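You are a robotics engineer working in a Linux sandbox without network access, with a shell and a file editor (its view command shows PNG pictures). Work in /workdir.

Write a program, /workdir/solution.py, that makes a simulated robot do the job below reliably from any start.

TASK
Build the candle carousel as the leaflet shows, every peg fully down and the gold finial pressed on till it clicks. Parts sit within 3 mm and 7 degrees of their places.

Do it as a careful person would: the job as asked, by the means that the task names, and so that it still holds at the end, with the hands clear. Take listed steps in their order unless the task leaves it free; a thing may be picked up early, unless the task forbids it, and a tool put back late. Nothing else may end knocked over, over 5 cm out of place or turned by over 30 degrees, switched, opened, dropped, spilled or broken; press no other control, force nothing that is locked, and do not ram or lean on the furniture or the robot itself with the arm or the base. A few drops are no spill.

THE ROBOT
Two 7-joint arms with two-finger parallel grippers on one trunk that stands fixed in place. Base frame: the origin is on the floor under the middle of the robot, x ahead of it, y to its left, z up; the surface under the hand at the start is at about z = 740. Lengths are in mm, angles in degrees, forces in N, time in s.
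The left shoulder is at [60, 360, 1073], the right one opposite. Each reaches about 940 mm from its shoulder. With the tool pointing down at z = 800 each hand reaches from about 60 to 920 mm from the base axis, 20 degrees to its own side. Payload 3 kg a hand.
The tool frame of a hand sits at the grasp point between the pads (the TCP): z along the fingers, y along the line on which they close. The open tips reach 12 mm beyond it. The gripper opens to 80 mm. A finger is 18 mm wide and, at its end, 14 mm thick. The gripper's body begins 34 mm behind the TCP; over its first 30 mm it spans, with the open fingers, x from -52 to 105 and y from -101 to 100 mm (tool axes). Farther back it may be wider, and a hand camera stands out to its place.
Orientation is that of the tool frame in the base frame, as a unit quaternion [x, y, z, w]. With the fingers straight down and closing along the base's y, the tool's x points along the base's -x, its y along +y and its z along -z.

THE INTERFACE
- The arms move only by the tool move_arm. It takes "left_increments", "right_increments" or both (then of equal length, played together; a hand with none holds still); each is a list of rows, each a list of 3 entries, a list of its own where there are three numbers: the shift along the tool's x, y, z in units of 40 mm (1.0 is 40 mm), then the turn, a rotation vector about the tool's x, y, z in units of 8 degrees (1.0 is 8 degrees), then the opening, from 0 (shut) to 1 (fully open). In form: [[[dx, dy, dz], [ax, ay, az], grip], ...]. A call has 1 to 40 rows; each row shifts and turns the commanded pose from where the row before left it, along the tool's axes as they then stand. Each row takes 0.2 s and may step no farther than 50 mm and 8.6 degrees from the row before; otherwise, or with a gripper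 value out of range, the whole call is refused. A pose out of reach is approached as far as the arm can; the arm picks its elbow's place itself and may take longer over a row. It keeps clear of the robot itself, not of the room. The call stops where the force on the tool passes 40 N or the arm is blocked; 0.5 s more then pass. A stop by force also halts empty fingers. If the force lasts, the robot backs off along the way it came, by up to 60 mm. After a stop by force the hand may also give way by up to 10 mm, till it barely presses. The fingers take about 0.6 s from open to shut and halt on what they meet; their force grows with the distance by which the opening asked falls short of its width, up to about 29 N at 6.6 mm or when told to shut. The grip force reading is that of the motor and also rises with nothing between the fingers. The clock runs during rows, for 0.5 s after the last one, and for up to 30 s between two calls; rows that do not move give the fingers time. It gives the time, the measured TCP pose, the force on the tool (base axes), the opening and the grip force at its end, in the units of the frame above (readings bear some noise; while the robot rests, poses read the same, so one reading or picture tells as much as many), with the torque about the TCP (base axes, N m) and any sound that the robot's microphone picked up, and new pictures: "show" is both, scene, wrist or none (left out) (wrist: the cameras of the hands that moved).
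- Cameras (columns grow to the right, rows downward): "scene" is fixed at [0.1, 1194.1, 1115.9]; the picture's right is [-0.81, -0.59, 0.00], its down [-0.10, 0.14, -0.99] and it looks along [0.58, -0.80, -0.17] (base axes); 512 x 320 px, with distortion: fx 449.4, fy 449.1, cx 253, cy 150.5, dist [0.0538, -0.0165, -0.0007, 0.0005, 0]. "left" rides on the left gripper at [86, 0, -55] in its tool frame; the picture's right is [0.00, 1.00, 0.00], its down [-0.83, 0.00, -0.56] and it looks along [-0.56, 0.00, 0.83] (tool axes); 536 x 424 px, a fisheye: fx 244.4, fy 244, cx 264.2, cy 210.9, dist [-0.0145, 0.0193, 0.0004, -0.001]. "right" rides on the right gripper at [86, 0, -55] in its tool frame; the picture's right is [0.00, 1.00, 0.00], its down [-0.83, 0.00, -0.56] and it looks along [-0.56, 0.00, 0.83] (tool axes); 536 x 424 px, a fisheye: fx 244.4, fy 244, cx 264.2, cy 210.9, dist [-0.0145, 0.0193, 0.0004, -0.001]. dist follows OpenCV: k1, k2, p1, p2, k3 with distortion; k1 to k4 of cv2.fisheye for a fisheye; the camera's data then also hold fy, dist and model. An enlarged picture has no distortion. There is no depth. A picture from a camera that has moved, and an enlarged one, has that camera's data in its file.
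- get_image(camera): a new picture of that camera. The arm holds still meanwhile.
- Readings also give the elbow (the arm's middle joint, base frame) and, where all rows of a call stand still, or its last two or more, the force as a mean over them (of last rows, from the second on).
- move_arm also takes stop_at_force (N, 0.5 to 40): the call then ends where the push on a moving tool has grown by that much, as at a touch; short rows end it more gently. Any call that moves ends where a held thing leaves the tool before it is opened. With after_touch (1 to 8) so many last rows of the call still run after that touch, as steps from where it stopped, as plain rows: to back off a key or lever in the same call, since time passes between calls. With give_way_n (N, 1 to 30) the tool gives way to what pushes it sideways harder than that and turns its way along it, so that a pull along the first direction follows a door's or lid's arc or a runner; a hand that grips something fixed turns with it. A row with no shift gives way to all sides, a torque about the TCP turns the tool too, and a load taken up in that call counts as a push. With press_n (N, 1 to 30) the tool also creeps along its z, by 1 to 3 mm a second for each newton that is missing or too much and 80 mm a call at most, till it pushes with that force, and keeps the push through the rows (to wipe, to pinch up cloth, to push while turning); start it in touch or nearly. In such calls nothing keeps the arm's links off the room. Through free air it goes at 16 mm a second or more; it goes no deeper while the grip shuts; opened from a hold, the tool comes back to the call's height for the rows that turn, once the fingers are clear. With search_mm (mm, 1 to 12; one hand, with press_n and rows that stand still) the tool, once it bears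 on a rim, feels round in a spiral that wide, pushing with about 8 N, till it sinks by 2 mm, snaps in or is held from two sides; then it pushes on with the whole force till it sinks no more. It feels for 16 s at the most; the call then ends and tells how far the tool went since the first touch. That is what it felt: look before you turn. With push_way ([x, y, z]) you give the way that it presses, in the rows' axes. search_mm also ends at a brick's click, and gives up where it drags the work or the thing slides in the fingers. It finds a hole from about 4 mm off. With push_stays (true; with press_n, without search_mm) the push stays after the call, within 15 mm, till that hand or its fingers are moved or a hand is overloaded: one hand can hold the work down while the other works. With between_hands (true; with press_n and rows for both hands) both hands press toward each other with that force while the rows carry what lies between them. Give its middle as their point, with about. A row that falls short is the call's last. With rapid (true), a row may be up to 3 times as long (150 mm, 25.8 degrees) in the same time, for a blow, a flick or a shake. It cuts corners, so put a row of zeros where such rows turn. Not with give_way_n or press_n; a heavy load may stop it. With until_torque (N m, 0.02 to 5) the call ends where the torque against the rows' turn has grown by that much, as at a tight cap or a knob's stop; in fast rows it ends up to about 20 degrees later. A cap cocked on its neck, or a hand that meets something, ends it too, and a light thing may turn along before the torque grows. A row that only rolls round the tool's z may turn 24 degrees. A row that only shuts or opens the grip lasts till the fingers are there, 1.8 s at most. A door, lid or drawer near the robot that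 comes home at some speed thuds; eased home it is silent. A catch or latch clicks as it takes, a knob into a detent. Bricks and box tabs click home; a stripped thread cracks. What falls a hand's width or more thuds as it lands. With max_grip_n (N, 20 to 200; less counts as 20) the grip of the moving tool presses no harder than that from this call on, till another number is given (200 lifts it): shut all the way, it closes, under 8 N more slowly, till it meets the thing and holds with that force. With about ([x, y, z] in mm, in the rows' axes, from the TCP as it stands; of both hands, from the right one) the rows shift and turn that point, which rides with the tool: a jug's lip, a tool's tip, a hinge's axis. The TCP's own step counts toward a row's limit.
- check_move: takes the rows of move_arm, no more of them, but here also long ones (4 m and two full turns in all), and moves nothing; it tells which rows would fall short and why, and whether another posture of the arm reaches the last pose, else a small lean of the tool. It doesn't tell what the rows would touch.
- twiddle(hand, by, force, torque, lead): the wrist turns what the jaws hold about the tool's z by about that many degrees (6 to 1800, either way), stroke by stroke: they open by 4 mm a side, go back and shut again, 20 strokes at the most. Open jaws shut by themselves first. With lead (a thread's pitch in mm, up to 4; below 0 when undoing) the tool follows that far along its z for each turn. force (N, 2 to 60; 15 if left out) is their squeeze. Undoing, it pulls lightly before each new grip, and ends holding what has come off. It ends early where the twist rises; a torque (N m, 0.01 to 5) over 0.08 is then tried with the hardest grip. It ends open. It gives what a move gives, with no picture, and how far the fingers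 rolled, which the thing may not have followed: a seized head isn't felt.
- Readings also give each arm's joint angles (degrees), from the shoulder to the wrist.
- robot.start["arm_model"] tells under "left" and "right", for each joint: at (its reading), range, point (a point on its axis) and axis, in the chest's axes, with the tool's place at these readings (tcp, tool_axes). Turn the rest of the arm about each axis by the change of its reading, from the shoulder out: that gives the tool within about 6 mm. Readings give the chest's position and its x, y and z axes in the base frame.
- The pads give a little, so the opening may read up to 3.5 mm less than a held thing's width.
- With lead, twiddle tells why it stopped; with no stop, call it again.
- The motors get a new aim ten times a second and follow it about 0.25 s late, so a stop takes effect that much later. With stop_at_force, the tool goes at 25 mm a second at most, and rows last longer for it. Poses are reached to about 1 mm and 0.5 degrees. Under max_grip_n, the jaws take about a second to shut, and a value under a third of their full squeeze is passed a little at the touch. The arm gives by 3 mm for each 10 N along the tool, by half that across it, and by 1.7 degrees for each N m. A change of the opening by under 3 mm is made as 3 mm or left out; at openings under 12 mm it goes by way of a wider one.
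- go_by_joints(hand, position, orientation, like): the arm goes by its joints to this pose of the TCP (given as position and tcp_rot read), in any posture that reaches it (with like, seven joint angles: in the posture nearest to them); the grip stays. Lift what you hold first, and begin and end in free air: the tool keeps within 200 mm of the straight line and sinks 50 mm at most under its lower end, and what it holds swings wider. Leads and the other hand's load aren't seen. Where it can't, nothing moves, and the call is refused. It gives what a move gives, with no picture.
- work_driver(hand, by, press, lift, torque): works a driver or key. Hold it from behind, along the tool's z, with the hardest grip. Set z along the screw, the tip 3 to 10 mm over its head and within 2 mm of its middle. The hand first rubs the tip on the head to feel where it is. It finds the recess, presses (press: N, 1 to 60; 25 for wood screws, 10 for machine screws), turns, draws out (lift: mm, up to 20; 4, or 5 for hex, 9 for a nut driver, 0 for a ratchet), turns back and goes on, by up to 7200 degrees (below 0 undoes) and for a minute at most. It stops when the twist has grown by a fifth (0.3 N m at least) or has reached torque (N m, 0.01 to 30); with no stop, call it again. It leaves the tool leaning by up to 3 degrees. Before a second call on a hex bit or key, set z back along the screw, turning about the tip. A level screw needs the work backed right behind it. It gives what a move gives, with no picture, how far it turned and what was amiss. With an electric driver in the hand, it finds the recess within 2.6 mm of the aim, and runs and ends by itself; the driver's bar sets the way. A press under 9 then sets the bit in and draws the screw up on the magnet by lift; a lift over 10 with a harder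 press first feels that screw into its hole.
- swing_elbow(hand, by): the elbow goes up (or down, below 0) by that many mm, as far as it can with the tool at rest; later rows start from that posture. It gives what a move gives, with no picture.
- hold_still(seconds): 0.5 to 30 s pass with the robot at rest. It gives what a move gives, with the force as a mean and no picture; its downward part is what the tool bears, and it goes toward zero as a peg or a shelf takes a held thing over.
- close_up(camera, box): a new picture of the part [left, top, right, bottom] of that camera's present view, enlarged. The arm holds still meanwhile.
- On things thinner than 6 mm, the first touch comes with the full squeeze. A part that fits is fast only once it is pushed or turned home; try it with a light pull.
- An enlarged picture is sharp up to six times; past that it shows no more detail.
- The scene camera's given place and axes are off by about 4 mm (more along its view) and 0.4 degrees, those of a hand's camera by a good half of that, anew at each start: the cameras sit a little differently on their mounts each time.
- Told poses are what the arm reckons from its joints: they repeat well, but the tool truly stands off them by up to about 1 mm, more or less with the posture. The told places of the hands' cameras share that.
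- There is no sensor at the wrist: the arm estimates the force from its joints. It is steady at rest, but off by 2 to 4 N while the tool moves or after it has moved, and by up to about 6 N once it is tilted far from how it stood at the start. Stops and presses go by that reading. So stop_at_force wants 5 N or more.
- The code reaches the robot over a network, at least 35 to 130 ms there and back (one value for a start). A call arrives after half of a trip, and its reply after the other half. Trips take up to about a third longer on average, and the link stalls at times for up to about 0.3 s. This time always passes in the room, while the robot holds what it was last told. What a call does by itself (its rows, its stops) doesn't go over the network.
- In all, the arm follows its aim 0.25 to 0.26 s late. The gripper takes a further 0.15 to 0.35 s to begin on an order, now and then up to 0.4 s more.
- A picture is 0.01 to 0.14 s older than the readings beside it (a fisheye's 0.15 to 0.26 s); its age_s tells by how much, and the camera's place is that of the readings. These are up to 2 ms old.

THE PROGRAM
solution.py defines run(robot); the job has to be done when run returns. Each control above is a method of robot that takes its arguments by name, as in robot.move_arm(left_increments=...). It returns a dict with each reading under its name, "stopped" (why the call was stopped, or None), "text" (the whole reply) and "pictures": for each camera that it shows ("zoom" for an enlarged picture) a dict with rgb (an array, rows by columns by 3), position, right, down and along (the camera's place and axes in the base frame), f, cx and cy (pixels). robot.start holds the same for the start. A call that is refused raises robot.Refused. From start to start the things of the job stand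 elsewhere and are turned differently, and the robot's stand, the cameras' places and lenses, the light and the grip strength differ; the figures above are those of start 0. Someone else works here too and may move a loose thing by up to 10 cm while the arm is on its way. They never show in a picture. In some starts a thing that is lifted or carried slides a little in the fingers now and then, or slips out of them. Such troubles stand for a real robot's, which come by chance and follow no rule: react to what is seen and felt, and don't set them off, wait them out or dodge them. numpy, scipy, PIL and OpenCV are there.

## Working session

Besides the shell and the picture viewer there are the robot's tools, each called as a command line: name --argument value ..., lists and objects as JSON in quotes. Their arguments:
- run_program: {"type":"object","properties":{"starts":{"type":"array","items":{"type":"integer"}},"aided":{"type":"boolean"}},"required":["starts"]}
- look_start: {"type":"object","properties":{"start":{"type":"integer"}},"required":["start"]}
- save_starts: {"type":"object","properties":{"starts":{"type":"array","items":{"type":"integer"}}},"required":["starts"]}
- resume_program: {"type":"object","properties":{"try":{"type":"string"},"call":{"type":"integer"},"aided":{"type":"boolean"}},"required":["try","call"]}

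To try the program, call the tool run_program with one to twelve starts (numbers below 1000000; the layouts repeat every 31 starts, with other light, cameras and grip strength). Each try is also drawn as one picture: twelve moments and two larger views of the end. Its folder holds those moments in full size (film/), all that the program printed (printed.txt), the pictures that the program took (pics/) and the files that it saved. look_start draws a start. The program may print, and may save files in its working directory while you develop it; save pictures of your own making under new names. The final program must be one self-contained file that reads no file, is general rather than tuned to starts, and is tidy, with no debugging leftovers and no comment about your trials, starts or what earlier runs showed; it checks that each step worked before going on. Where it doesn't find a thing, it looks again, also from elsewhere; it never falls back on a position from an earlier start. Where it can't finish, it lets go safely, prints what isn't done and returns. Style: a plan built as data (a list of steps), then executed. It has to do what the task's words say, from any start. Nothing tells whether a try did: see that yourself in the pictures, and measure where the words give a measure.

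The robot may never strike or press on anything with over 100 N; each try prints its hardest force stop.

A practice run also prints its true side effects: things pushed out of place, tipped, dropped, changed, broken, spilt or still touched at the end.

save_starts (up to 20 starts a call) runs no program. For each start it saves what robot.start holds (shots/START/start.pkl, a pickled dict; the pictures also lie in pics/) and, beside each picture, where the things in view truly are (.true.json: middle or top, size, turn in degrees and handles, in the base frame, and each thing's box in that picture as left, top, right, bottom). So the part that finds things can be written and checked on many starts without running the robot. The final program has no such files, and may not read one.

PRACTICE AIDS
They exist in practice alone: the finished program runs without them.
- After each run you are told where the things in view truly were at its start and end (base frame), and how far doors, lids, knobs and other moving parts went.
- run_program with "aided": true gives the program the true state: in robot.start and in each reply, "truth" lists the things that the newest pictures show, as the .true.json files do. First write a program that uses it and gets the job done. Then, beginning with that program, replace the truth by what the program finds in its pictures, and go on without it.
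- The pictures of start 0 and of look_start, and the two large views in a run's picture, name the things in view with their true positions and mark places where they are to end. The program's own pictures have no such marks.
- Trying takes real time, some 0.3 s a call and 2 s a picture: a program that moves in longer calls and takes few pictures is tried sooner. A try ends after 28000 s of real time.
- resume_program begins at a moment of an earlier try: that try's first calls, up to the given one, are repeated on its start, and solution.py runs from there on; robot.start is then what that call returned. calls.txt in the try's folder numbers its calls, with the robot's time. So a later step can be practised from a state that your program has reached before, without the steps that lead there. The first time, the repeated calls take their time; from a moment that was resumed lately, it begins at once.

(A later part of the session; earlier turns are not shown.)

```bash
cd /workdir && cat src/j_plan* src/g_kinds* src/f_arm*
```

```text
# ---------------------------------------------------------------- the leaflet

@dataclass(eq=False)
class Step:
    """One line of the leaflet: the parts of a kind go into their seats in a base."""
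    kind: Kind
    base: Kind
    seats: np.ndarray    # the parts' poses in the base's axes
    depth: float         # how far a part goes in
    knob: tuple          # the point of a part on which to press it home
    gap: float = 20      # the height over the hole from which the camera sees both
    sag: float = 0       # by how many degrees its own weight tips it in its seat
    clicks: bool = False

    @cached_property
    def tip(self):
        """The point of a part that goes in first."""
        return self.kind.points[:, 2].min() * UP

    @cached_property
    def mouth(self):
        """Where that point enters, in the axes of the seat."""
        return self.tip + self.depth * UP


def in_ring(radius, count, start, z):
    return round_about(count, start) @ shift(radius, 0, z)


STEPS = [Step(TURNTABLE, PLINTH, in_ring(0, 1, 0, 8), 12, (0, 0, 140), gap=45),
         Step(SNOWMAN, TURNTABLE, in_ring(30, 3, 60, 15), 10, (0, 0, 60)),
         Step(PILLAR, PLINTH, in_ring(68, 3, 0, 8), 12, (0, 0, 104)),
         Step(CANDLE, PLINTH, in_ring(74, 3, 60, 20), 13, (0, 0, 58)),
         Step(CANOPY, PLINTH, in_ring(0, 1, 0, 100), 48, (32, 0, 8), gap=30),
         Step(HUB, PLINTH, in_ring(0, 1, 30, 130), 18, (0, 0, 33), gap=45),
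         Step(FINIAL, HUB, in_ring(0, 1, 0, 24), 9, (0, 0, 42), clicks=True),
         Step(VANE, HUB, in_ring(19, 6, 0, 24), 12, (3, 0, 10), sag=2)]


def step_of(thing):
    return next(step for step in STEPS if step.kind is thing.kind)


def seats_of(scene, step):
    """The seats of a step in the base frame, upright."""
    base = scene.all(step.base)[0]
    return pose(at=(base.T @ step.seats)[:, :3, 3]) @ turn('z', heading(base.T) + heading(step.seats))


def free_seats(scene, step):
    built = scene.all(step.kind, state='built')
    return np.array([T for T in seats_of(scene, step) if all(norm((T - t.T)[:3, 3]) > 9 for t in built)])


# ---------------------------------------------------------------- choosing a grasp

APPROACH = 22    # how far the fingers come in along their own line


class Room:
    """The space that the things leave for a hand that comes from above; a lenient room asks for less margin."""

    def __init__(self, things, lenient=False):
        self.lenient, maps = lenient, [relief(things)]
        for growth in (1, 2, 3, 4, 5):
            maps.append(cv2.dilate(maps[-1], disc(growth)))
        self.maps = np.stack(maps)

    @staticmethod
    def levels(points, level):
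        """The map for each point of a hand: the wider apart the points, the more the things are grown."""
        return np.maximum(level, 3 * (points[:, 2] < -33) + 2 * (points[:, 2] < -110))

    def rise(self, poses, points, level=5):
        """How far the poses must rise for the points to pass over everything."""
        P = carry(poses, points)
        return (self.maps[(self.levels(points, level), *cells(P))] - P[..., 2]).max()

    def crowding(self, poses, points):
        """A cost for how near the hand's points come to things; infinite where they would touch."""
        P, body = carry(poses.astype(np.float32), points.astype(np.float32)), points[:, 2] < -33
        (i, j), cost = cells(P), np.zeros(len(poses))
        for level, price in ((3, 0.3), (2, 1.0), (1, 3.0), (0, np.inf)) if self.lenient else ((3, 0.3), (2, 1.0), (1, np.inf)):
            margin = np.where(body, 1 + 3 * level, 0.8 * level - 0.1 - 3 * (level == 0))
            cost[(self.maps[self.levels(points, level + 2 * body), i, j] + margin > P[..., 2]).any(1)] = price
        return cost

    def cost(self, arm, poses, grips, cost, around=None):
        """Adds to a cost that of each pose (one row for each grip); the hand is to come in from a way back, around."""
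        tilt = angle(poses[..., :3, 2], -UP)
        cost = np.where(tilt < 91 + 5 * self.lenient, cost + 0.6 * (tilt / 45) ** 2, np.inf)
        todo = np.isfinite(cost)
        cost[todo] += self.arm_cost(arm, poses[todo])
        for width, opening in np.unique(grips[['width', 'opening']]).tolist():
            closed, opened = hand_points(width), hand_points(opening)
            checks = [(self, 0, opened[opened[:, 2] > 5]), (self, 0, closed[closed[:, 2] > -33]), (self, 0, opened)]
            for room, back, points in checks + [(around, APPROACH, opened)] * bool(around):
                todo = np.isfinite(cost) & ((grips['width'] == width) & (grips['opening'] == opening))[:, None]
                batches = np.array_split(poses[todo] @ shift(z=-back), 1 + todo.sum() // 200)
                cost[todo] += np.concatenate([room.crowding(batch, points) for batch in batches]) * 0.7
        return cost

    def arm_cost(self, arm, poses):
        """A cost for the arm's strain and for earlier failures at the poses; infinite where it would touch things."""
        cost = np.maximum(arm.strain(poses, self.lenient), arm.strain(raised(poses, 50), self.lenient)) + arm.misgivings(poses)
        wrist, forearm = arm.wrist(poses)
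        rim = np.vstack([prism(ring(65, 12), -45, -45)[:12], prism(ring(30, 6), -75, -75)[:6]])
        for centre in (wrist[:, None], (wrist + 120 * forearm)[:, None]):
            cost[(self.maps[-1 - self.lenient][cells(centre + rim)] > (centre + rim)[..., 2] + 5 * self.lenient).any(1)] = np.inf
        return cost


@dataclass(eq=False)
class Grasp:
    thing: Thing
    arm: Arm
    grip: np.void
    tool: np.ndarray
    seat: np.ndarray    # the seat that it is meant for


def blindness(step, grip):
    """A cost for how badly the camera sees the mouth of the hole past the part and the fingers."""
    mouth, camera = step.tip - step.gap * UP, grip['held'] @ MOUNT
    solids = np.concatenate([step.kind.shape.solids, place_planes(grip['held'], hand_shape(int(grip['width'])).solids)])
    sight = camera[:3, 3] - mouth
    slope = angle(sight, UP)
    unseen = hidden(mouth[None], camera[:3, 3], solids)[0] or angle(-sight, camera[:3, 2]) > 45
    return 4 * unseen + ((slope - np.clip(slope, 30, 75)) / 15) ** 2


TURNINGS = product(spin(np.array([(x, y, 0) for x in range(-90, 91, 15) for y in range(-45, 46, 15)])), round_about(24), DOWN)
SLIDES = [(0, -30), (-30, 0), (-25, -25), (0, -60), (-60, 0), (-45, -45), (-60, 30), (0, -90), (-90, 0), (-85, -40), (-115, 0)]
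HANDING, DETOUR, NEVER = 6, 9, 30    # the costs of handing a vane over, of any other change of grip, and of no way


class Planner:
    """Weighs the ways to take the parts of a step and to set them in."""

    def __init__(self, scene, arms, step):
        self.scene, self.arms, self.step, self.room = scene, arms, step, Room(scene.but())
        self.grips, self.seats, self.turns = grips_of(step.kind), free_seats(scene, step), likenesses(step.kind)

    def least(self, room, arm, poses, grips, name, cost, around=None):
        """For each grip and pose of the part, the least cost of the hand there, and the part's likeness for it."""
        tools = product(poses, self.turns)[None] @ grips[name][:, None]
        cost = room.cost(arm, tools, grips, cost[:, None], around).reshape(len(grips), len(poses), -1)
        return cost.min(2), poses @ self.turns[cost.argmin(2)]

    def settings(self, room, arm, grips):
        """For each grip and free seat, the least cost of setting the part in, and the part's pose then."""
        own = np.array([blindness(self.step, grip) if grip['firm'] else np.inf for grip in grips])
        cost, poses = self.least(room, arm, self.seats, grips, 'held', own)
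        return np.where(cost < 11 + 6 * room.lenient, cost, np.inf), poses

    @cached_property
    def direct(self):
        """For each arm, grip and free seat, the cost of setting the part in at once."""
        _, first, index = unique_holds(self.grips)
        return np.array([self.settings(self.room, arm, self.grips[first])[0][index] for arm in self.arms])

    @cached_property
    def handed(self):
        """The same, if a part that is held loosely may be passed to the other hand first."""
        cost = self.direct.copy()
        for givers, takers in passes(self.step.kind):
            cost[:, givers] = HANDING + self.direct[::-1, takers].min(1, keepdims=True, initial=np.inf)
        return cost

    @cached_property
    def onward(self):
        """The same, if the grip may be changed in any way."""
        return np.minimum(self.handed, DETOUR + np.minimum(self.direct.min((0, 1)), 10))

    def takings(self, thing, others, grips, last=None):
        """For each arm and grip, the least cost of taking the thing, and the tool's pose then."""
        room, around, T = Room(others), Room(others + [thing]), levelled(thing.kind, thing.T)[None]
        own = np.where(thing.racked & ~(are_square(grips) & grips['firm']), np.inf, grips['cost'])
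        cost, poses = zip(*[self.least(room, arm, T, grips, 'tool', own, around) for arm in self.arms])
        cost, tools = np.array(cost)[..., 0], np.array(poses)[:, :, 0] @ grips['tool']
        if last:
            cost += np.minimum(apart(last.tool, tools)[1] / 40, 1.5)
            cost[int(last.arm is self.arms[0])] += 1.5
        return cost, tools

    def priorities(self, things, costs):
        """What it costs to go on with each thing and seat, with a view to the things and seats that are then left."""
        built = carry(self.seats, self.step.kind.points[::40])[..., :2]
        hindrance = np.array([1 - cKDTree(t.points[:, :2]).query(built)[0].min(1) / 120 for t in things]).clip(0)
        total = costs ** 2 + 3 * costs + 30 * (hindrance.sum(0) - hindrance - hindrance.sum(1, keepdims=True) / 2)
        for t, s in np.ndindex(costs.shape):
            rest = np.delete(np.delete(costs, t, 0), s, 1) ** 2
            total[t, s] += rest[linear_sum_assignment(rest)].sum()
        return total

    def choose(self, things, last=None, aside=False):
        """The best grasp to go on with, or to lay a thing aside with; it keeps near the last one, if given."""
        endwise = aside * (self.step.kind.fold == 0) * (angle(self.grips['held'][:, None, :3, 2], -UP) < 40)
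        for grips, onward in ((self.grips, self.onward + DETOUR * endwise),
                              (grips_of(self.step.kind, True), self.onward.max((0, 1)))):
            if not len(grips):
                break
            taking, tools = map(np.array, zip(*[self.takings(t, self.scene.but(t), grips, last) for t in things]))
            total = taking[..., None] + onward + (2 * (apart(self.seats, last.seat)[0] > 9) if last else 0)
            best = total.min((1, 2))
            order = self.priorities(things, np.minimum(best, NEVER + self.onward.min((0, 1))))
            order[[last is not None and t is last.thing for t in things]] -= 40
            if np.isfinite(best).any():
                t, s = np.unravel_index(np.where(np.isfinite(best), order, np.inf).argmin(), best.shape)
                a, g = np.unravel_index(total[t, ..., s].argmin(), taking[t].shape)
                return Grasp(things[t], self.arms[a], grips[g], tools[t, a, g], self.seats[s])
        return None

    def tray_move(self, tray, things):
        """A short slide of a tray, clear of everything else, after which things on it can be taken; or None."""
        load = self.scene.carried_by(tray)
        rest, things = self.scene.but(*load), [t for t in things if t in load]
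        rim, heights = tray.points[(np.abs(tray.kind.points[:, :2]) > (149, 129)).any(1)][::7], Room(rest).maps[3]
        ways = [(10.0 * len(things), None)]
        for move in shift(*np.transpose(SLIDES)):
            touches = [(heights[cells(rim + share * move[:3, 3])] > TABLE).sum() for share in np.linspace(0, 1, 8)]
            if max(touches) == touches[0] and norm(move[:3, 3]) / 25 + 2 * len(things) < min(way[0] for way in ways):
                moved = {t: replace(t, T=move @ t.T) for t in load}
                costs = [self.takings(moved[t], rest + [moved[o] for o in load if o is not t], self.grips)[0] for t in things]
                ways.append((sum(min(cost.min() + 1, 10) for cost in costs) + norm(move[:3, 3]) / 25, move))
        return min(ways, key=lambda way: way[0])[1]

    def seat_for(self, arm, wanted):
        """The pose in which to set in the part that is held, in the wanted seat if that can be done."""
        (cost,), (poses,) = self.settings(Room(self.scene.but(), True), arm, arm.hold[None])
        return poses[np.argmin(cost + 4 * (apart(poses, wanted)[0] > 9))] if np.isfinite(cost.min()) else None

    def handover(self, giver):
        """The giver's pose and the other hand's grip for passing a part on, if that brings it nearer to its seat."""
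        a = int(giver is self.arms[0])
        onward = (self.handed if giver.hold['firm'] or self.step.kind is VANE else self.onward)[a].min(1)
        cost = np.where(are_square(self.grips), onward + self.grips['cost'], np.inf)
        plinth = self.scene.all(PLINTH)[0].T[:3, 3]
        meetings = shift(plinth[0], plinth[1] - np.copysign(170, plinth[1] - giver.load.T[1, 3]), 1030) @ TURNINGS
        best = np.inf, None
        for g in np.argsort(cost)[:np.isfinite(cost).sum()]:
            if cost[g] + 1 > best[0]:
                break
            taken = self.grips[[g] * len(self.turns)]
            taken['tool'] = taken['held'] = self.turns @ taken['tool']
            room = elbow_room(giver.hold, taken['held'], self.grips[g]['opening'])
            for k in np.flatnonzero(room > 0.7):
                tools = meetings @ inv(giver.hold['held']) @ taken['held'][k]
                facing = unit(tools[:, :3, 2] - meetings[:, :3, 2])[:, 1] * giver.sign
                total = np.where((facing > 0.6) & (tools[:, 2, 2] < 0.1), cost[g] + 4 * (1 - facing) + 6 * (1 - room[k]), np.inf)
                for arm, poses in ((giver, meetings), (self.arms[a], tools)):
                    total += np.maximum(arm.strain(poses), arm.strain(poses @ shift(z=-100)))
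                    total += (1 + poses[:, 2, 2]) ** 2 + arm.misgivings(poses)
                if total.min() < best[0]:
                    best = total.min(), (meetings[total.argmin()], taken[k])
        return best[1]

    def spots(self, arm, count=3):
        """Flat places within easy reach, well away from anything tall."""
        heights, radius = self.room.maps[1], self.step.kind.radius
        level = (cv2.morphologyEx(heights, cv2.MORPH_GRADIENT, np.ones((3, 3))) < 1) & (heights < TABLE + 10)
        level &= cv2.distanceTransform(np.uint8(relief(self.scene.all(*TRAYS, PLINTH)) == TABLE), cv2.DIST_L2, 5) < 110
        level[:int(self.scene.front()) - CORNER[0]] = False
        flat = cv2.distanceTransform(np.uint8(level) & cv2.erode(self.scene.table, disc(30)), cv2.DIST_L2, 5)
        tall = (heights > TABLE + 35) | (relief(self.scene.all(PLINTH)) > TABLE)
        free = cv2.distanceTransform(np.uint8(~tall), cv2.DIST_L2, 5)
< truncated lines 269-300 >
...ct.min():
            return None
        return turned.reshape(len(drops), -1, 4, 4)[now[:, can[k]].argmin(), can[k]]


# ---------------------------------------------------------------- the kinds of things

FREE, FLAT = (6, 6, 6, 20, 20, 20), (6, 6, 0.3, 0.2, 0.2, 10)


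@dataclass(eq=False)
class Kind:
    """What all things of one sort share."""
    name: str
    shape: Shape
    count: int
    fold: int            # it looks the same after 1 / fold of a turn; 0 for a round thing
    key: tuple           # a point in it and that point's ink, to tell where to search
    rests: np.ndarray    # the ways it comes to rest
    pitch: float = 3.0   # the search's step
    slack: tuple = FREE
    yaws: float = 360    # the range of headings that is searched

    @cached_property
    def points(self):
        return np.vstack([self.shape.skin[:, :3], self.shape.edges[:, :3]])

    @cached_property
    def radius(self):
        return norm(self.points - self.shape.middle, axis=1).max()

    @cached_property
    def resting(self):
        """Its poses on a surface at height 0, with the key point over the origin."""
        poses = []
        for rest in self.rests:
            points, key = carry(rest, self.points), carry(rest, self.key[:3])
            span = self.yaws if abs(rest[2, 2]) < 0.999 or self.fold == 1 else 360 / self.fold if self.fold else 1
            step = np.degrees(1.7 * self.pitch / norm((points - key)[:, :2], axis=1).max())
            yaws = turn('z', np.arange(-span / 2, span / 2, step))
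            poses.append(yaws @ shift(-key[0], -key[1], -points[:, 2].min()) @ rest)
        return np.concatenate(poses)


def tipped(*degrees, axis='y'):
    return turn(axis, np.array(degrees, float))


LEAFLET = Kind('leaflet', leaflet_shape(), 1, 1, (30, 0, 55, WHITE), tipped(0), 12, FLAT, 50)
LEFT_TRAY = Kind('left tray', left_tray_shape(), 1, 1, (-30, 20, 8, WOOD), tipped(0), 12, FLAT)
RIGHT_TRAY = Kind('right tray', right_tray_shape(), 1, 1, (0, -20, 8, WOOD), tipped(0), 12, FLAT)
PLINTH = Kind('plinth', plinth_shape(), 1, 3, (60, 35, 20, WOOD), tipped(0), 6, FLAT)
TURNTABLE = Kind('turntable', turntable_shape(), 1, 3, (0, 0, 25, GREEN), tipped(0, 18, 110), 6)
SNOWMAN = Kind('snowman', snowman_shape(), 3, 0, (0, 0, 22, WHITE), tipped(0, 68, 94))
PILLAR = Kind('pillar', pillar_shape(), 3, 0, (0, 0, 52, RED), tipped(0, 90))
CANDLE = Kind('candle', candle_shape(), 3, 0, (0, 0, 35, WHITE), tipped(0, 90))
CANOPY = Kind('canopy', canopy_shape(), 1, 3, (0, 0, 8, WOOD), tipped(0), 5)
HUB = Kind('hub', hub_shape(), 1, 6, (0, 0, 12, RED), tipped(0, 14, 90, 162), 4)
FINIAL = Kind('finial', finial_shape(), 1, 0, (0, 0, 24, GOLD), tipped(0, 84))
VANE = Kind('vane', vane_shape(), 6, 1, (50, 0, 5, WOOD),
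            tipped(8, -5, 3, 0, -7, -6) @ tipped(-31, -81, 158, 131, 90, -125, axis='x'), 4.5)
OVER = spin((180, 0, 0), (0, 0, 4.85))    # after this turn only its tenon tells a vane from what it was
TRAYS = LEFT_TRAY, RIGHT_TRAY
FITTINGS = LEAFLET, *TRAYS, PLINTH
PARTS = TURNTABLE, HUB, PILLAR, CANOPY, FINIAL, SNOWMAN, CANDLE, VANE

# Where the trays hold parts, and how well a picture must bear out that one is there.
HOLDERS = {TURNTABLE: (LEFT_TRAY, product(shift(85, 66, 9), round_about(12)[:4]), 0.4),
           PILLAR: (LEFT_TRAY, shift([-115, -60, -5], 90, 9), 0.15),
           CANOPY: (LEFT_TRAY, shift([5], -52, 16), 0.4),
           CANDLE: (RIGHT_TRAY, shift([-115, -65, -15], -60, 8.5), 0.2),
           VANE: (RIGHT_TRAY, shift(np.arange(-125, 126, 50), 110, 23.6) @ turn('z', -90) @ turn('y', 3), 0.38)}


# ---------------------------------------------------------------- the arms

UPPER_ARM, FOREARM, WRIST_OFFSET, HAND_LENGTH = 326.6, 392.8, 88, 207
LONGEST = 714    # the distance from shoulder to wrist that is not to be passed


class Trouble(Exception):
    """A step did not go as it should."""


def across(v, axis):
    return v - axis * np.sum(v * axis, -1, keepdims=True)


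class Arm:
    """One arm: its reach, its moves, its fingers and its camera."""

    def __init__(self, robot, side):
        self.robot, self.side, self.reading = robot, side, robot.start
        self.sign = 1 if side == 'left' else -1
        chest = pose(np.transpose(robot.start['chest axes']), robot.start['chest position'])
        self.shoulder = carry(chest, robot.start['arm_model'][side]['point'][0])
        self.home = shift(620, 540 * self.sign, 1140) @ DOWN
        self.lens, self.mount, self.opening = robot.start['pictures'][side], MOUNT, self.width()
        self.gains = white_balance(self.lens)
        self.aim = self.told()               # the pose that the arm has last been told to hold
        self.load, self.hold = None, None    # the thing in the fingers, and the grip on it
        self.trying, self.failures = None, []    # the pose that it is working toward, and those that came to nothing
        self.heard, self.offsets = '', []    # the sounds since it took the thing; how the camera's told place was off

    def read(self, name):
        return np.array(self.reading[f'{self.side}_{name}'], float)

    def told(self):
        return pose(Rotation.from_quat(self.read('tcp_rot')).as_matrix(), self.read('position'))

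    def width(self):
        return float(self.read('width'))

    # Reach

    def wrist(self, T):
        """With the elbow up: the place of the wrist, and the way from there along the forearm."""
        z = T[..., :3, 2]
        back = T[..., :3, 3] - HAND_LENGTH * z
        forearm = self.shoulder - back
        for _ in range(3):
            inward = self.shoulder - back - WRIST_OFFSET * unit(across(forearm, z))
            span = norm(inward, axis=-1, keepdims=True)
            rise = np.arccos(np.clip((FOREARM ** 2 + span ** 2 - UPPER_ARM ** 2) / (2 * FOREARM * span), -1, 1)) + 0.2
            forearm = np.cos(rise) * unit(inward) + np.sin(rise) * unit(across(UP, unit(inward)))
        return self.shoulder - inward, forearm

    def posture(self, T):
        """The wrist's distance from the shoulder, its bend, and the winding of the last joint."""
        wrist, forearm = self.wrist(T)
        x, y = np.sum(forearm * T[..., :3, 0], -1), np.sum(forearm * T[..., :3, 1], -1)
        winding = wrap(np.degrees(np.arctan2(y, x)) + 45 * self.sign) - 45 * self.sign
        return norm(wrist - self.shoulder, axis=-1), angle(-forearm, T[..., :3, 2]), winding

    def plain_joints(self, T):
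        """The joint angles for a pose with the elbow straight up."""
        (wrist, forearm), (span, bend, winding) = self.wrist(T), self.posture(T)
        out, under = wrist - self.shoulder, unit(across(-UP, forearm))
        cosines = [(UPPER_ARM ** 2 + b ** 2 - c ** 2) / (2 * UPPER_ARM * b) for b, c in ((span, FOREARM), (FOREARM, span))]
        at_shoulder, at_elbow = np.degrees(np.arccos(np.clip(cosines, -1, 1)))
        sweep, roll = np.degrees(np.arctan2([out[1], T[:3, 2] @ np.cross(under, forearm)], [out[0], T[:3, 2] @ under]))
        return np.array([-self.sign * sweep, angle(out, UP) - at_shoulder - 14.6, 0, 206.7 - at_elbow,
                         -self.sign * roll, bend, self.sign * winding])

    def wound_up(self):
        return np.abs(self.read('joint angles') - self.plain_joints(self.aim))[[0, 2]].max() > 55

    def strain(self, T, lenient=False):
        """How near the poses are to the arm's limits; infinite beyond them."""
        span, bend, winding = self.posture(T)
        nearness = np.stack([(span - LONGEST) / 50 + 1, (400 - span) / 110, (50 - bend) / 35, (bend - 115) / 35,
                             (np.abs(winding + 45 * self.sign) - 100) / 55])
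        return np.where(nearness.max(0) < 1 + 0.08 * lenient, 1.5 * np.sum(np.maximum(nearness, 0) ** 2, 0), np.inf)

    def misgivings(self, poses):
        """A cost for each earlier failure near the poses."""
        return sum(3 * (norm((poses - T)[:, :3] / (0.4, 0.4, 0.4, 25), axis=(1, 2)) < 1) for T in self.failures)

    def drawn_in(self, T):
        """The poses, drawn toward the shoulder where the arm is too short for them."""
        inward = self.shoulder - self.wrist(T)[0]
        return pose(at=unit(inward) * np.maximum(norm(inward, axis=-1, keepdims=True) - LONGEST - 2, 0)) @ T

    # Moves

    def split(self, T):
        """A pose as position, lean and a yaw that is counted the way the last joint winds."""
        lean, out = swing(-UP, T[:3, 2]), T[:3, 3] - self.shoulder
        near = np.degrees(np.arctan2(out[1], out[0])) + self.posture(T)[2]
        return np.array([*T[:3, 3], *lean, near + wrap(heading(spin(-lean) @ T @ DOWN) - near)])

    def line(self, start, end, pace=45.0):
        """Poses from start to end, a row's length apart."""
        a, b = self.split(start), self.split(end)
        if apart(start, end)[1] < 20:
            b[6] = a[6] + wrap(b[6] - a[6])
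        count = int(np.ceil(max(norm((b - a)[:3]) / pace, norm((b - a)[3:]) / min(pace, 7.5), 1)))
        v = a + (b - a) * np.linspace(0, 1, count + 1)[1:, None]
        return pose(at=v[:, :3]) @ spin(v[:, 3:6]) @ turn('z', v[:, 6]) @ DOWN

    def path(self, stops, pace=45.0):
        return np.concatenate([self.line(a, b, pace) for a, b in zip([self.aim, *stops], stops)])

    def rows(self, path):
        steps = inv(np.concatenate([[self.aim], path[:-1]])) @ path
        grip = float(np.clip(self.opening / 80, 0, 1))
        rows = [[(step[:3, 3] / 40).tolist(), (rotation_of(step) / 8).tolist(), grip] for step in steps]
        return {f'{self.side}_increments': rows}

    def reaches(self, *stops):
        path = self.path(stops)
        reply = self.robot.check_move(**self.rows(path[::-1 - (len(path) - 1) // 40][::-1]))
        if 'fall short' in reply['text']: LOG.append(('   ' + reply['text'][:260], 0, stops[-1], 'reach'))  #DEV
        return 'fall short' not in reply['text']

    def note(self, reply, T):
        """Takes in the reply to a move to T; tells whether the tool got there."""
        self.reading, self.heard = reply, self.heard + str(reply.get('heard', ''))
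        miss = inv(T) @ self.told()
        arrived = not reply['stopped'] and norm(miss[:3, 3]) < 5 and norm(rotation_of(miss)) < 4
        self.aim = T @ pose(at=miss[:3, 3] / 4) @ spin(rotation_of(miss) / 4) if arrived else self.told()
        if self.load and self.width() < max(0.4 * self.hold['width'], self.hold['width'] - 12):
            self.load.state, self.load.T, self.load = 'lost', self.told(), None
            raise Trouble(f'a part slipped out of the {self.side} hand')
        return arrived

    def go(self, *stops, pace=45.0, **options):
        """Moves through the poses; tells whether it got to the last one."""
        path = self.path(stops, pace)
        parts = [path[first:first + 40] for first in range(0, len(path), 40)]
        return all(self.note(self.robot.move_arm(**self.rows(part), **options), part[-1]) for part in parts)

    def swing_to(self, T):
        """Goes to a pose by the joints, in a plain elbow-up posture; tells whether it got there."""
        try:
            reply = self.robot.go_by_joints(hand=self.side, position=T[:3, 3].tolist(), like=self.plain_joints(T).tolist(),
                                            orientation=Rotation.from_matrix(T[:3, :3]).as_quat().tolist())
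        except self.robot.Refused:
            return False
        arrived = self.note(reply, T)
        self.aim = self.told()
        return arrived

    def lift_elbow(self):
        return self.note(self.robot.swing_elbow(hand=self.side, by=200), self.aim)

    def lower(self, level, force, pace=1.5):
        """Goes straight down to a level, or till it bears on something with that force; gives the level it got to."""
        for _ in range(4):
            before = self.told()[2, 3]
            if self.go(raised(self.aim, level - self.aim[2, 3]), pace=pace, stop_at_force=force):
                break
            if before - self.told()[2, 3] < 0.8:
                break
        return self.told()[2, 3]

    def fingers(self, opening):
        self.opening = opening
        self.go(self.aim)

    def points(self):
        """Points all over the hand and what it holds, in the tool's axes."""
        load = [carry(inv(self.hold['held']), self.load.kind.points[::4])] if self.load else []
        return np.vstack([hand_points(round(self.width())), *load])

    # The camera

    def seen(self, picture):
        picture = {**picture, 'rgb': np.minimum(picture['rgb'] * self.gains, 255 * self.gains.min())}
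        tool = camera_pose(picture) @ inv(MOUNT)
        self.offsets.append((self.told() - tool)[:3, 3])
        tool = pose(at=np.median(self.offsets, 0)) @ tool
        return View(picture, tool @ self.mount, place_planes(tool, hand_shape(round(self.width())).solids), tool)

    def view(self):
        return self.seen(self.robot.get_image(camera=self.side)['pictures'][self.side])

    def zoom(self, points):
        """An enlarged picture that takes in the points."""
        wide = View(self.lens, self.told() @ self.mount)
        uv = np.clip(wide.project(points), 0, wide.size)
        middle, half = (uv.min(0) + uv.max(0)) / 2, np.maximum(np.ptp(uv, axis=0) / 2, 30)
        box = np.clip([middle - half, middle + half + 1], 0, wide.size).astype(int).ravel().tolist()
        return self.seen(self.robot.close_up(camera=self.side, box=box)['pictures']['zoom'])

    def view_load(self):
        return self.zoom(carry(self.told() @ inv(self.hold['held']), self.load.kind.points))

    def station(self, centre, distance):
        """A pose from which the camera looks down on a point, past the fingers."""
        stands = pose(at=centre) @ turn('y', np.arange(15, -45, -5)) @ DOWN
        stands = stands @ shift(*(distance * np.array([0.31, 0, -0.95]) - MOUNT[:3, 3]))
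        return self.drawn_in(stands[np.argmin(np.minimum(self.strain(stands), 9) + 0.07 * np.arange(len(stands)))])

    def calibrate(self):
        """Finds how the camera truly sits, from the finger pads in its picture, if they show well."""
        self.fingers(44)
        width = self.width()
        pads, view = pads_shape(width), self.zoom(carry(self.told(), corners((-14, 14), (-38, 38), (-12, 14))))
        view.hand = NOTHING
        T = polish(pads, view.tool, [view], (4, 3, 2, 1, 0.5), (4, 4, 4, 0.01, 0.01, 0.01))
        T = fit(pads, T, [view], (0.6, 0.4, 0.2, 0.15, 0.15), (4, 4, 4, 0.1, 0.1, 0.15))
        self.fingers(80)
        LOG.append(('pads', rate(pads, T[None], [view], 0.25)[0], inv(view.tool) @ T, 'calibrate'))  #DEV
        if rate(pads, T[None], [view], 0.25)[0] > 0.6:
            self.mount = inv(T) @ view.T

    def sheet(self, centre, half):
        """A sharp picture of the square of table round a point."""
        quarters = [corners((-15 * i, half * i), (-15 * j, half * j), (0,)) for i in (-1, 1) for j in (-1, 1)]
        tiles = quarters if half > 150 else [np.vstack(quarters)]
        return mosaic(self.view(), [self.zoom(centre + tile) for tile in tiles], centre, half, 0.6)
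```

```bash
cd /workdir && ls runs/027_start73 | head -30; ls runs/027_start73/film; cat dev/lg.sh; cat dev/show.py; cat dev/dbg.py; cat dev/state.py
```

```text
calls.txt
cp108.pkl
cp113.pkl
cp120.pkl
cp130.pkl
cp139.pkl
cp144.pkl
cp151.pkl
cp156.pkl
cp161.pkl
cp169.pkl
cp183.pkl
cp195.pkl
cp202.pkl
cp215.pkl
cp220.pkl
cp227.pkl
cp237.pkl
cp242.pkl
cp249.pkl
cp259.pkl
cp264.pkl
cp271.pkl
cp283.pkl
cp292.pkl
cp299.pkl
cp310.pkl
cp315.pkl
cp322.pkl
cp333.pkl
00_0s.png
01_44s.png
02_154s.png
03_196s.png
04_284s.png
05_360s.png
06_502s.png
07_629s.png
08_862s.png
09_1070s.png
10_1402s.png
11_1484s.png
#!/bin/bash
# usage: lg.sh run from_pattern  -> level 1 log from the first line matching
grep '^1' /workdir/runs/$1/log.txt | grep -v -e found -e sweep | cut -c3-170 | sed -e 's/ \[0. 0. 0.\]//g' -e 's/^    / /' | sed -n "/${2:-CP}/,/${3:-NEVERMATCH}/p"
# usage: show.py run_dir cols scale plain|model n1 n2 ...   -> view/a.png
exec(open('/workdir/dev/data.py').read())
KN={k.name:k for k in FITTINGS+PARTS}
def load_view(run,n):
    pic,T,hand,tool,side,st=pickle.load(open(f'/workdir/runs/{run}/v{n}.pkl','rb'))
    v=View(pic,T,hand,tool); v.side=side; v.st=st
    v.things=[Thing(KN[n],T,s) for n,T,s,b in st['things']]
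    for m,o,l,g in st['arms']:
        if l is not None and tool is not None and (m is st['arms'][side=='right'][0]): v.things[l].T=tool@inv(g['held'])
    return v
def draw3(v,things,scale=1.):
    im=cv2.resize(bgr(v),None,fx=scale,fy=scale,interpolation=cv2.INTER_AREA if scale<1 else cv2.INTER_CUBIC)
    for t in things:
        rows=edges_in(v,t.kind.shape,t.T,solids_of([o for o in things if o is not t],t.middle))
        for q in ((v.project(rows[:,:3])+.5)*scale-.5).round().astype(int): im[q[1],q[0]]=(0,255,0) if t.kind is not TURNTABLE else (255,0,255)
    return im
if __name__=='__main__':
    run,cols,scale,mode=sys.argv[1:5]; ims=[]
    for n in sys.argv[5:]:
        v=load_view(run,n); ims.append(draw3(v,v.things if mode=='model' else [],float(scale)))
    grid(ims,int(cols),labels=sys.argv[5:])


# ---- dev hooks
import pickle, traceback, base64, zlib, time
np.set_printoptions(precision=2, suppress=True, linewidth=200)
RESUME = None
ABORT, LONGEST_RUN = 7, 4800
#RESUME#
KN = {k.name: k for k in FITTINGS + PARTS}
class Spy:
    def __init__(s, robot): s.r, s.n, s.start, s.Refused = robot, 0, robot.start, robot.Refused
    def __getattr__(s, name):
        def call(**kw):
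            try: out = getattr(s.r, name)(**kw)
            except s.Refused as e:
                log(f'  REFUSED {name} {e}'); s.n += 1; raise
            s.n += 1
            if 'truth' in out: s.truth = out['truth']
            if name in ('move_arm', 'hold_still', 'go_by_joints'):
                side = kw.get('hand', 'left' if 'left_increments' in kw else 'right'); opts = {k: v for k, v in kw.items() if 'incr' not in k and k != 'push_way' and name != 'go_by_joints'}
                snd = [f'{k}={out[k]}' for k in out if 'sound' in k or 'heard' in k]
                log(f"  #{s.n} t{out['t']} {side[0]} n{len(kw.get(side + '_increments', []))} {np.array(out[side + '_position'])} F{np.array(out[side + '_ft_force'])} w{out[side + '_width']} {'q' + str(np.round(out[side + '_joint angles']).astype(int)) if len(kw.get(side + '_increments', [])) not in range(1, 14) else ''} {opts or ''} {(out['stopped'] or '')[:60]} {' '.join(snd)}" + (' JOINTS' if name == 'go_by_joints' else ''), 1 if snd or name == 'go_by_joints' else 2)
                if snd or out['stopped']: log('     ' + out['text'].replace('\n', ' | ')[:900], 3)
            return out
        return call
def log(text, level=1):
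    open('log.txt', 'a').write(f'{level} {text}\n')
class Log(list):
    def append(s, x):
        n, score, T, tag = x
        if isinstance(tag, str) or tag: log(f'    {tag if isinstance(tag, str) else "found"} {n} {score:.2f} {T[:3, 3].round(1)} {rotation_of(T).round(1)}')
LOG = Log()
def state_of(w):
    th = w.scene.things; ix = lambda t: None if t is None else th.index(t)
    return dict(table=np.packbits(w.scene.table), things=[(t.kind.name, t.T, t.state, ix(t.base)) for t in th], wanted=w.wanted,
                arms=[(a.mount, a.opening, ix(a.load), None if a.hold is None else {k: np.array(a.hold[k]) for k in GRIP.names}) for a in w.arms])
def hold_of(g):
    if g is None or not isinstance(g, dict): return None
    h = np.zeros(1, GRIP)[0]
    for k in g: h[k] = g[k]
    return h
def restore(w, d):
    w.scene.table = np.unpackbits(d['table']).reshape(CELLS); th = w.scene.things = [Thing(KN[n], T, st) for n, T, st, b in d['things']]
    w.wanted = d.get('wanted', SAME)
    for t, r in zip(th, d['things']): t.base = None if r[3] is None else th[r[3]]
    for a, (m, o, l, g) in zip(w.arms, d['arms']): a.mount, a.opening, a.load, a.hold = m, o, None if l is None else th[l], hold_of(g)
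def hook(spy):
    def checkpoint(name):
        real = getattr(Workshop, name)
        def f(self, *a, **k):
            spy.w = self
            if name != 'survey': pickle.dump(state_of(self), open(f'cp{spy.n}.pkl', 'wb'))
            extra = ''
            if name == 'take': g = a[0]; extra = f"{g.arm.side} {g.thing.kind.name} at {g.thing.middle.round()} tilt {angle(g.tool[:3, 2], -UP):.0f} twist {apart(g.grip['tool'], g.grip['held'])[1]:.0f} w{g.grip['width']} firm {g.grip['firm']} {g.grip['held'][:3, 3]}"
            if name == 'set_in': extra = f"{a[2][:3, 3].round()} tilt {angle((a[2] @ a[0].hold['held'])[:3, 2], -UP):.0f} blind {blindness(a[1], a[0].hold):.1f}"
            if name == 'lay_down' and a[1] is not None: extra = f"{a[1][:3, 3].round()} z {a[1][:3, 2]}"
            log(f'CP {spy.n} {name} {[x.kind.name for x in a if hasattr(x, "kind")] or ""} {extra} real {time.time() - T0:.0f}')
            if name == 'survey' and RESUME: return restore(self, RESUME[1])
            if name == 'draw_near' and RESUME and (self.scene.all(*PARTS, state='built') or self.holder()): return
            if name == 'true_up' and RESUME and a[0] is TURNTABLE and (self.scene.all(PILLAR, state='built') or self.holder()): return
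            if self.troubles >= ABORT or time.time() - T0 > LONGEST_RUN or max([t.layings for t in self.scene.things] + [0]) > 3: raise RuntimeError('dev abort')
            return real(self, *a, **k)
        setattr(Workshop, name, f)
    for name in ('survey', 'fetch', 'take', 'draw_near', 'set_in', 'press', 'unwind', 'hand_over', 'lay_down', 'look_for', 'scan', 'inspect', 'shove', 'true_up', 'put_away'):
        if hasattr(Workshop, name): checkpoint(name)
    for name in ('zoom', 'sheet'):
        def wrap_(real):
            def f(self, *a):
                v = real(self, *a)
                pic = dict(v.picture, rgb=np.uint8(np.clip(v.picture['rgb'], 0, 255)))
                if not (v.tool is not None and getattr(self, 'tiling', 0)):
                    pickle.dump((pic, v.T, v.hand, v.tool, self.side, state_of(spy.w)), open(f'v{spy.n}{"s" if v.tool is None else ""}.pkl', 'wb'))
                    log(f'  #{spy.n} picture', 2)
                return v
            def g(self, *a):
                self.tiling = 1
                try: return f(self, *a)
                finally: self.tiling = 0
            return f if name == 'zoom' else g
        setattr(Arm, name, wrap_(getattr(Arm, name)))
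T0 = time.time()
real_run = run
def run(robot):
    global RESUME
    spy = Spy(robot)
    if RESUME:
        RESUME = pickle.loads(zlib.decompress(base64.b64decode(RESUME))); spy.n = RESUME[0]; spy.start = {**spy.hold_still(seconds=0.5), **RESUME[2]}
    pickle.dump(spy.start, open('start.pkl', 'wb'))
    hook(spy)
    try:
        if 'experiment' in globals():
            w = Workshop(spy); w.survey(); experiment(w, spy)
        else:
            real_run(spy)
    except Exception:
        log(traceback.format_exc()); print(traceback.format_exc()[-600:])
    pickle.dump(state_of(spy.w), open('end.pkl', 'wb')); print('built', len(spy.w.scene.all(*PARTS, state='built')), 'real', round(time.time() - T0))
# scene_of(run, call) -> scene, arms from a checkpoint; why(scene, arms, thing) explains missing grasps
exec(open("/workdir/dev/t_plan.py").read().split("\nif __name__")[0])
def scene_of(run,call):
    d=pickle.load(open(f'/workdir/runs/{run}/{"end" if call=="end" else f"cp{call}"}.pkl','rb'))
    class R: start=pickle.load(open(f'/workdir/runs/{run}/start.pkl','rb'))
    arms=[Arm(R,k) for k in ('left','right')]
    sc=Scene(); sc.table=np.unpackbits(d['table']).reshape(CELLS); th=sc.things=[Thing(KN[n],T,st) for n,T,st,b in d['things']]
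    for t,r in zip(th,d['things']): t.base=None if r[3] is None else th[r[3]]
    for a,(m,o,l,g) in zip(arms,d['arms']):
        a.mount,a.opening,a.load=m,o,None if l is None else th[l]
        if g is not None:
            a.hold=np.zeros(1,GRIP)[0]
            for k in g: a.hold[k]=g[k]
    return sc,arms
def why(sc,arms,t,top=2):
    room,around=Room(sc.but(t)),Room(sc.but())
    print(t.kind.name,t.middle,'low',t.points[:,2].min().round(1),'z',t.T[:3,2],'x',t.T[:3,0])
    for rough in (False,True):
        g=grips_of(t.kind,rough)
        if not len(g): continue
        if t.kind is VANE and t.T[2,2]>.99: g=g[are_square(g)]
        tools=product(levelled(t.kind,t.T),likenesses(t.kind))[None]@g['tool'][:,None]
        gi=np.repeat(np.arange(len(g)),tools.shape[1]); tools=tools.reshape(-1,4,4); ok=angle(tools[:,:3,2],-UP)<70
        tools,gi=tools[ok],gi[ok]; M=[]; Wp=[]
        for i,T in zip(gi,tools):
            c,o=hand_points(int(g['width'][i])),hand_points(int(g['opening'][i])); worst=[]
            def m(r,P,pts):
                W=carry(P,pts); body=pts[:,2]<-33
                v=(W[:,2]-r.maps[(r.levels(pts,1+2*body),)+cells(W)]-np.where(body,4,.7)); worst.append((v.min(),pts[v.argmin()].round(),W[v.argmin()].round())); return v
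            mo=m(room,T,o); f=o[:,2]>-33
            M.append([m(room,T,c[c[:,2]>-33]).min(),mo[f].min(),mo[~f].min(),m(around,T@shift(z=-APPROACH),o).min()]); Wp.append(min(worst,key=lambda w:w[0])[1:])
        M=np.array(M); A=np.array([room.arm_cost(a,tools) for a in arms]).min(0)
        print(' rough' if rough else ' fine',len(M),'closed,open,body,approach,arm',(M>0).sum(0),np.isfinite(A).sum(),'fingers&body',(M[:,:3]>0).all(1).sum(),'all',((M>0).all(1)&np.isfinite(A)).sum())
        for k in np.argsort(-M.min(1)+99*~np.isfinite(A))[:top]: print('    ',M[k],A[k].round(1),g['tool'][gi[k]][:3,3],tools[k][:3,2],g['width'][gi[k]],*Wp[k])
def plot(sc,path='/workdir/view/a.png',marks=()):
    h=relief(sc.but()); im=cv2.applyColorMap(np.uint8(np.clip((h-740)**.5*16,0,255)),cv2.COLORMAP_TURBO); im[sc.table==0]//=2
    for p in marks: cv2.circle(im,tuple(int(v) for v in cells(np.array(p))[::-1]),4,(255,255,255),-1)
    cv2.imwrite(path,im[100:800,250:1550][::-1,::-1])
```

```bash
cd /workdir && sed -n '265,302p' src/j_plan.py; grep -n 'CP 5[0-9][0-9]' runs/027_start73/log.txt | head -20; awk '/CP 537/,/CP 55/' runs/027_start73/log.txt | grep -v '^3' | cut -c1-200 | head -60
```

```text
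        level[:int(self.scene.front()) - CORNER[0]] = False
        flat = cv2.distanceTransform(np.uint8(level) & cv2.erode(self.scene.table, disc(30)), cv2.DIST_L2, 5)
        tall = (heights > TABLE + 35) | (relief(self.scene.all(PLINTH)) > TABLE)
        free = cv2.distanceTransform(np.uint8(~tall), cv2.DIST_L2, 5)
        places = np.mgrid[0:CELLS[0]:10, 0:CELLS[1]:10].reshape(2, -1).T + CORNER
        at = cells(places)
        merit = (np.minimum(flat[at], radius + 30) + 0.3 * np.minimum(free[at], 150)
                 - 0.2 * np.maximum(norm(places - arm.shoulder[:2], axis=1) - 600, 0) - 1000 * (flat[at] < 0.8 * radius))
        spots = []
        while len(spots) < count and merit.max() > -500:
            spots.append([*places[merit.argmax()], heights[at][merit.argmax()]])
            merit[norm(places - spots[-1][:2], axis=1) < 90] = -1000
        return np.reshape(spots, (-1, 3))

    def laying(self, arm, final=False, anyhow=False):
        """The pose in which to lay down the part that is held; if final, the next grip must be fit for setting it in."""
        kind = self.step.kind
        rests = kind.rests[-1:] if kind.fold == 0 else kind.rests
        if anyhow:
            rests = (DOWN @ inv(pose(arm.hold['held'][:3, :3])))[None]
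        middles, lows = carry(rests, kind.shape.middle), carry(rests, kind.points)[..., 2].min(1)
        poses = product(pose(at=self.spots(arm)), round_about(8), shift(-middles[:, 0], -middles[:, 1], -lows) @ rests)
        drops = np.array([1, 5, 10])
        (now,), (turned,) = self.least(self.room, arm, product(shift(z=drops), poses), arm.hold[None], 'held', np.zeros(1))
        now = now.reshape(len(drops), -1) + drops[:, None] / 4
        can = np.flatnonzero(np.isfinite(now.min(0)))
        if not len(can):
            return None
        later = np.full(len(can), float(NEVER))
        for hand, onward in zip(self.arms, (self.direct if final else self.onward).min(2)):
            useful = onward < DETOUR + self.direct.min()
            if useful.any():
                cost = self.grips['cost'][useful] + onward[useful]
                later = np.minimum(later, self.least(self.room, hand, poses[can], self.grips[useful], 'tool', cost)[0].min(0))
        k = np.argmin(later + now.min(0)[can])
        if final and later[k] > DETOUR + self.direct.min():
            return None
        return turned.reshape(len(drops), -1, 4, 4)[now[:, can[k]].argmin(), can[k]]
660:1 CP 500 fetch ['vane']  real 2820
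668:1 CP 505 take  right vane at [ 611. -449.  751.] tilt 6 twist 8 w9 firm True [23.  0. 13.] real 2845
677:1 CP 512 set_in ['vane'] [663. -13. 893.] tilt 2 blind 0.0 real 2870
694:1 CP 523 fetch ['vane']  real 2944
701:1 CP 529 take  right vane at [ 805. -270.  764.] tilt 5 twist 0 w9 firm True [25.72  0.   11.98] real 2975
710:1 CP 537 set_in ['vane'] [694.  10. 892.] tilt 8 blind 0.0 real 2999
731:1 CP 549 fetch ['vane']  real 3059
741:1 CP 556 look_for   real 3090
742:1 CP 556 scan   real 3090
749:1 CP 570 fetch ['vane']  real 3162
764:1 CP 582 look_for   real 3249
765:1 CP 582 scan   real 3249
772:1 CP 596 fetch ['vane']  real 3310
1 CP 537 set_in ['vane'] [694.  10. 892.] tilt 8 blind 0.0 real 2999
2   #539 t1084.0 r n26 [691.9  56.2 949.8] F[-0.9 -1.   0.4] w9.3 q[ 41  40 -10  80   7  52  -7]   
2   #540 picture
2   #541 t1086.2 r n6 [714.7  24.9 949.4] F[-0.7 -0.5 -0.8] w9.3    
2   #542 picture
1     grip w9.3 vane 0.61 [ 0.  -0.  -0.1] [ 0.4 -0.1  0.1]
1     sweep hub 0.00 [75.4 75.4 23.6] [0. 0. 0.]
1     base hub 0.62 [ 0.4 -0.3  0.7] [ 1.4 -2.1 -0.6]
2   #543 t1091.5 r n7 [715.2  24.  923.1] F[ 0.7 -1.   0.5] w9.3    
2   #544 t1095.1 r n15 [715.4  24.3 908.4] F[-1.5 -1.   1.7] w9.3 q[ 38  44 -10  80   8  49 -10] {'stop_at_force': 5} stopped in row 14 (right hand): the force on the tool change 
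2   #545 t1096.5 r n5 [715.4  24.1 907.6] F[-1.5 -1.8  0.8] w9.3  {'stop_at_force': 5} stopped in row 4 (right hand): the force on the tool changed 
1     down 0.0 0.0  vane 4.22 [ 0.7 -0.1 -0. ] [0. 0. 0.]
2   #546 picture
1     grip w9.3 vane 0.06 [ 0.2 -0.4 -0.5] [-0.1 -1.2  0.9]
2   #547 t1098.6 r n1 [714.8  23.8 908.3] F[-1.5 -1.2  0.9] w19.2    
2   #548 t1100.5 r n6 [714.8  23.6 943.1] F[0.3 0.3 0.2] w19.2    
2   #549 picture
1     seated vane 0.02 [ 0.1 -0.2 -0.4] [-1.5  2.1  0.9]
1     TROUBLE the vane does not show in its seat 0.00 [0. 0. 0.] [0. 0. 0.]
1 CP 549 fetch ['vane']  real 3059
2   #551 t1107.0 r n24 [ 619.5 -539.1 1142.9] F[-1.3 -1.4  0.6] w19.2 q[  9   5 -28 102   2  73 -20]   
2   #553 t1112.9 l n22 [689.7  54.2 944.9] F[-0.8  0.4 -0.2] w29.4 q[ 12  34  18  91 -18  56  74]   
2   #554 picture
2   #555 t1114.9 l n5 [713.1  24.  944.7] F[-1.5 -0.8  1.2] w29.4    
2   #556 picture
1     review vane 0.07 [690.    9.8 889.2] [-6.3 -3.5 35.2]
1     again vane 0.07 [690.    9.8 889.2] [-6.3 -3.5 35.2]
1     over? vane 0.00 [687.7   9.9 898.5] [171.7  53.2   6.3]
1     TROUBLE a vane is not where it was 0.00 [0. 0. 0.] [0. 0. 0.]
1 CP 556 look_for   real 3090
```

```bash
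cd /workdir && cat dev/data.py | head -40; python dev/show.py 027_start73 3 0.9 model 540 542 546 549 554 556
```

```text
exec(open('/workdir/dev/lib.py').read())
STARTS=[2,6,10,11,13,18,19,21,23,27,28,29]
def arm_of(s,side):
    class R: start=pickle.load(open(f'/workdir/shots/{s}/start.pkl','rb'))
    return Arm(R,side)
def scan_of(s): return pickle.load(open(f'/workdir/runs/011_start{s}/scan.pkl','rb'))
def seen(a,pic,w):
    a.reading=dict(a.reading); a.reading[a.side+'_width']=w; return a.seen(pic)
def truth_of(s):
    out={}
    for c in ('scene','left','right'):
        for t in json.load(open(f'/workdir/shots/{s}/pics/000_{c}.true.json'))['things']: out[t['name'],tuple(t['centre'])]=t
    return list(out.values())
def sheets_of(s,mounts=None,pitch=.6):
    d=scan_of(s); out={}; A={k:arm_of(s,k) for k in ('left','right')}
    for k,a in A.items():
        if mounts: a.mount=mounts[s,k]
        out['over',k]=mosaic(seen(a,*d[k,'over']),[],np.array([700,a.sign*150,748.]),450,1.5)
    for n in ('left','right','plinth'):
        c,raw,tiles,w,k=d[n]; a=A[k]
        out[n]=mosaic(seen(a,raw,w),[seen(a,t,w) for t in tiles],c,250 if n!='plinth' else 150,pitch)
    return out
def bgr(v,g=.8): return (255*np.clip(v.rgb[...,::-1]/255,0,1)**g).astype(np.uint8)
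SH={n:globals()[n+'_shape']() for n in 'plinth turntable snowman pillar candle canopy hub finial vane left_tray right_tray leaflet'.split()}
def true_poses(s):
    tr=truth_of(s); out=[]
    g=lambda n:[t for t in tr if t['name'].endswith(n)]
    t=g('plinth')[0]; out.append(('plinth',shift(*t['centre'][:2],740)@turn('z',t['yaw']+90)))
    t=g('canopy')[0]; R=turn('z',t['yaw']+90); C=shift(*t['centre'][:2],756)@R@shift(-17); out.append(('canopy',C))
    out.append(('left_tray',C@shift(-5,52,-16)))
    for t in g('pillar'): out.append(('pillar',shift(*t['centre'])@shift(z=-52)))
    for n,h in (('snowman',30),('turntable',70),('hub',16.5)):
        for t in g(n):
            if t['tilt']==0: out.append((n,shift(*t['centre'])@turn('z',t['yaw']+(90 if n=='turntable' else 0))@shift(z=-h)))
    V=[shift(*t['centre'])@turn('z',t['yaw'])@turn('y',3)@shift(-50,0,-2) for t in g('vane') if t['tilt']<5]
    out+=[('vane',T) for T in V]
    return out
def draw2(v,things,scale=1.):
    im=cv2.resize(bgr(v),None,fx=scale,fy=scale,interpolation=cv2.INTER_AREA if scale<1 else cv2.INTER_CUBIC)
    for t in things:
```

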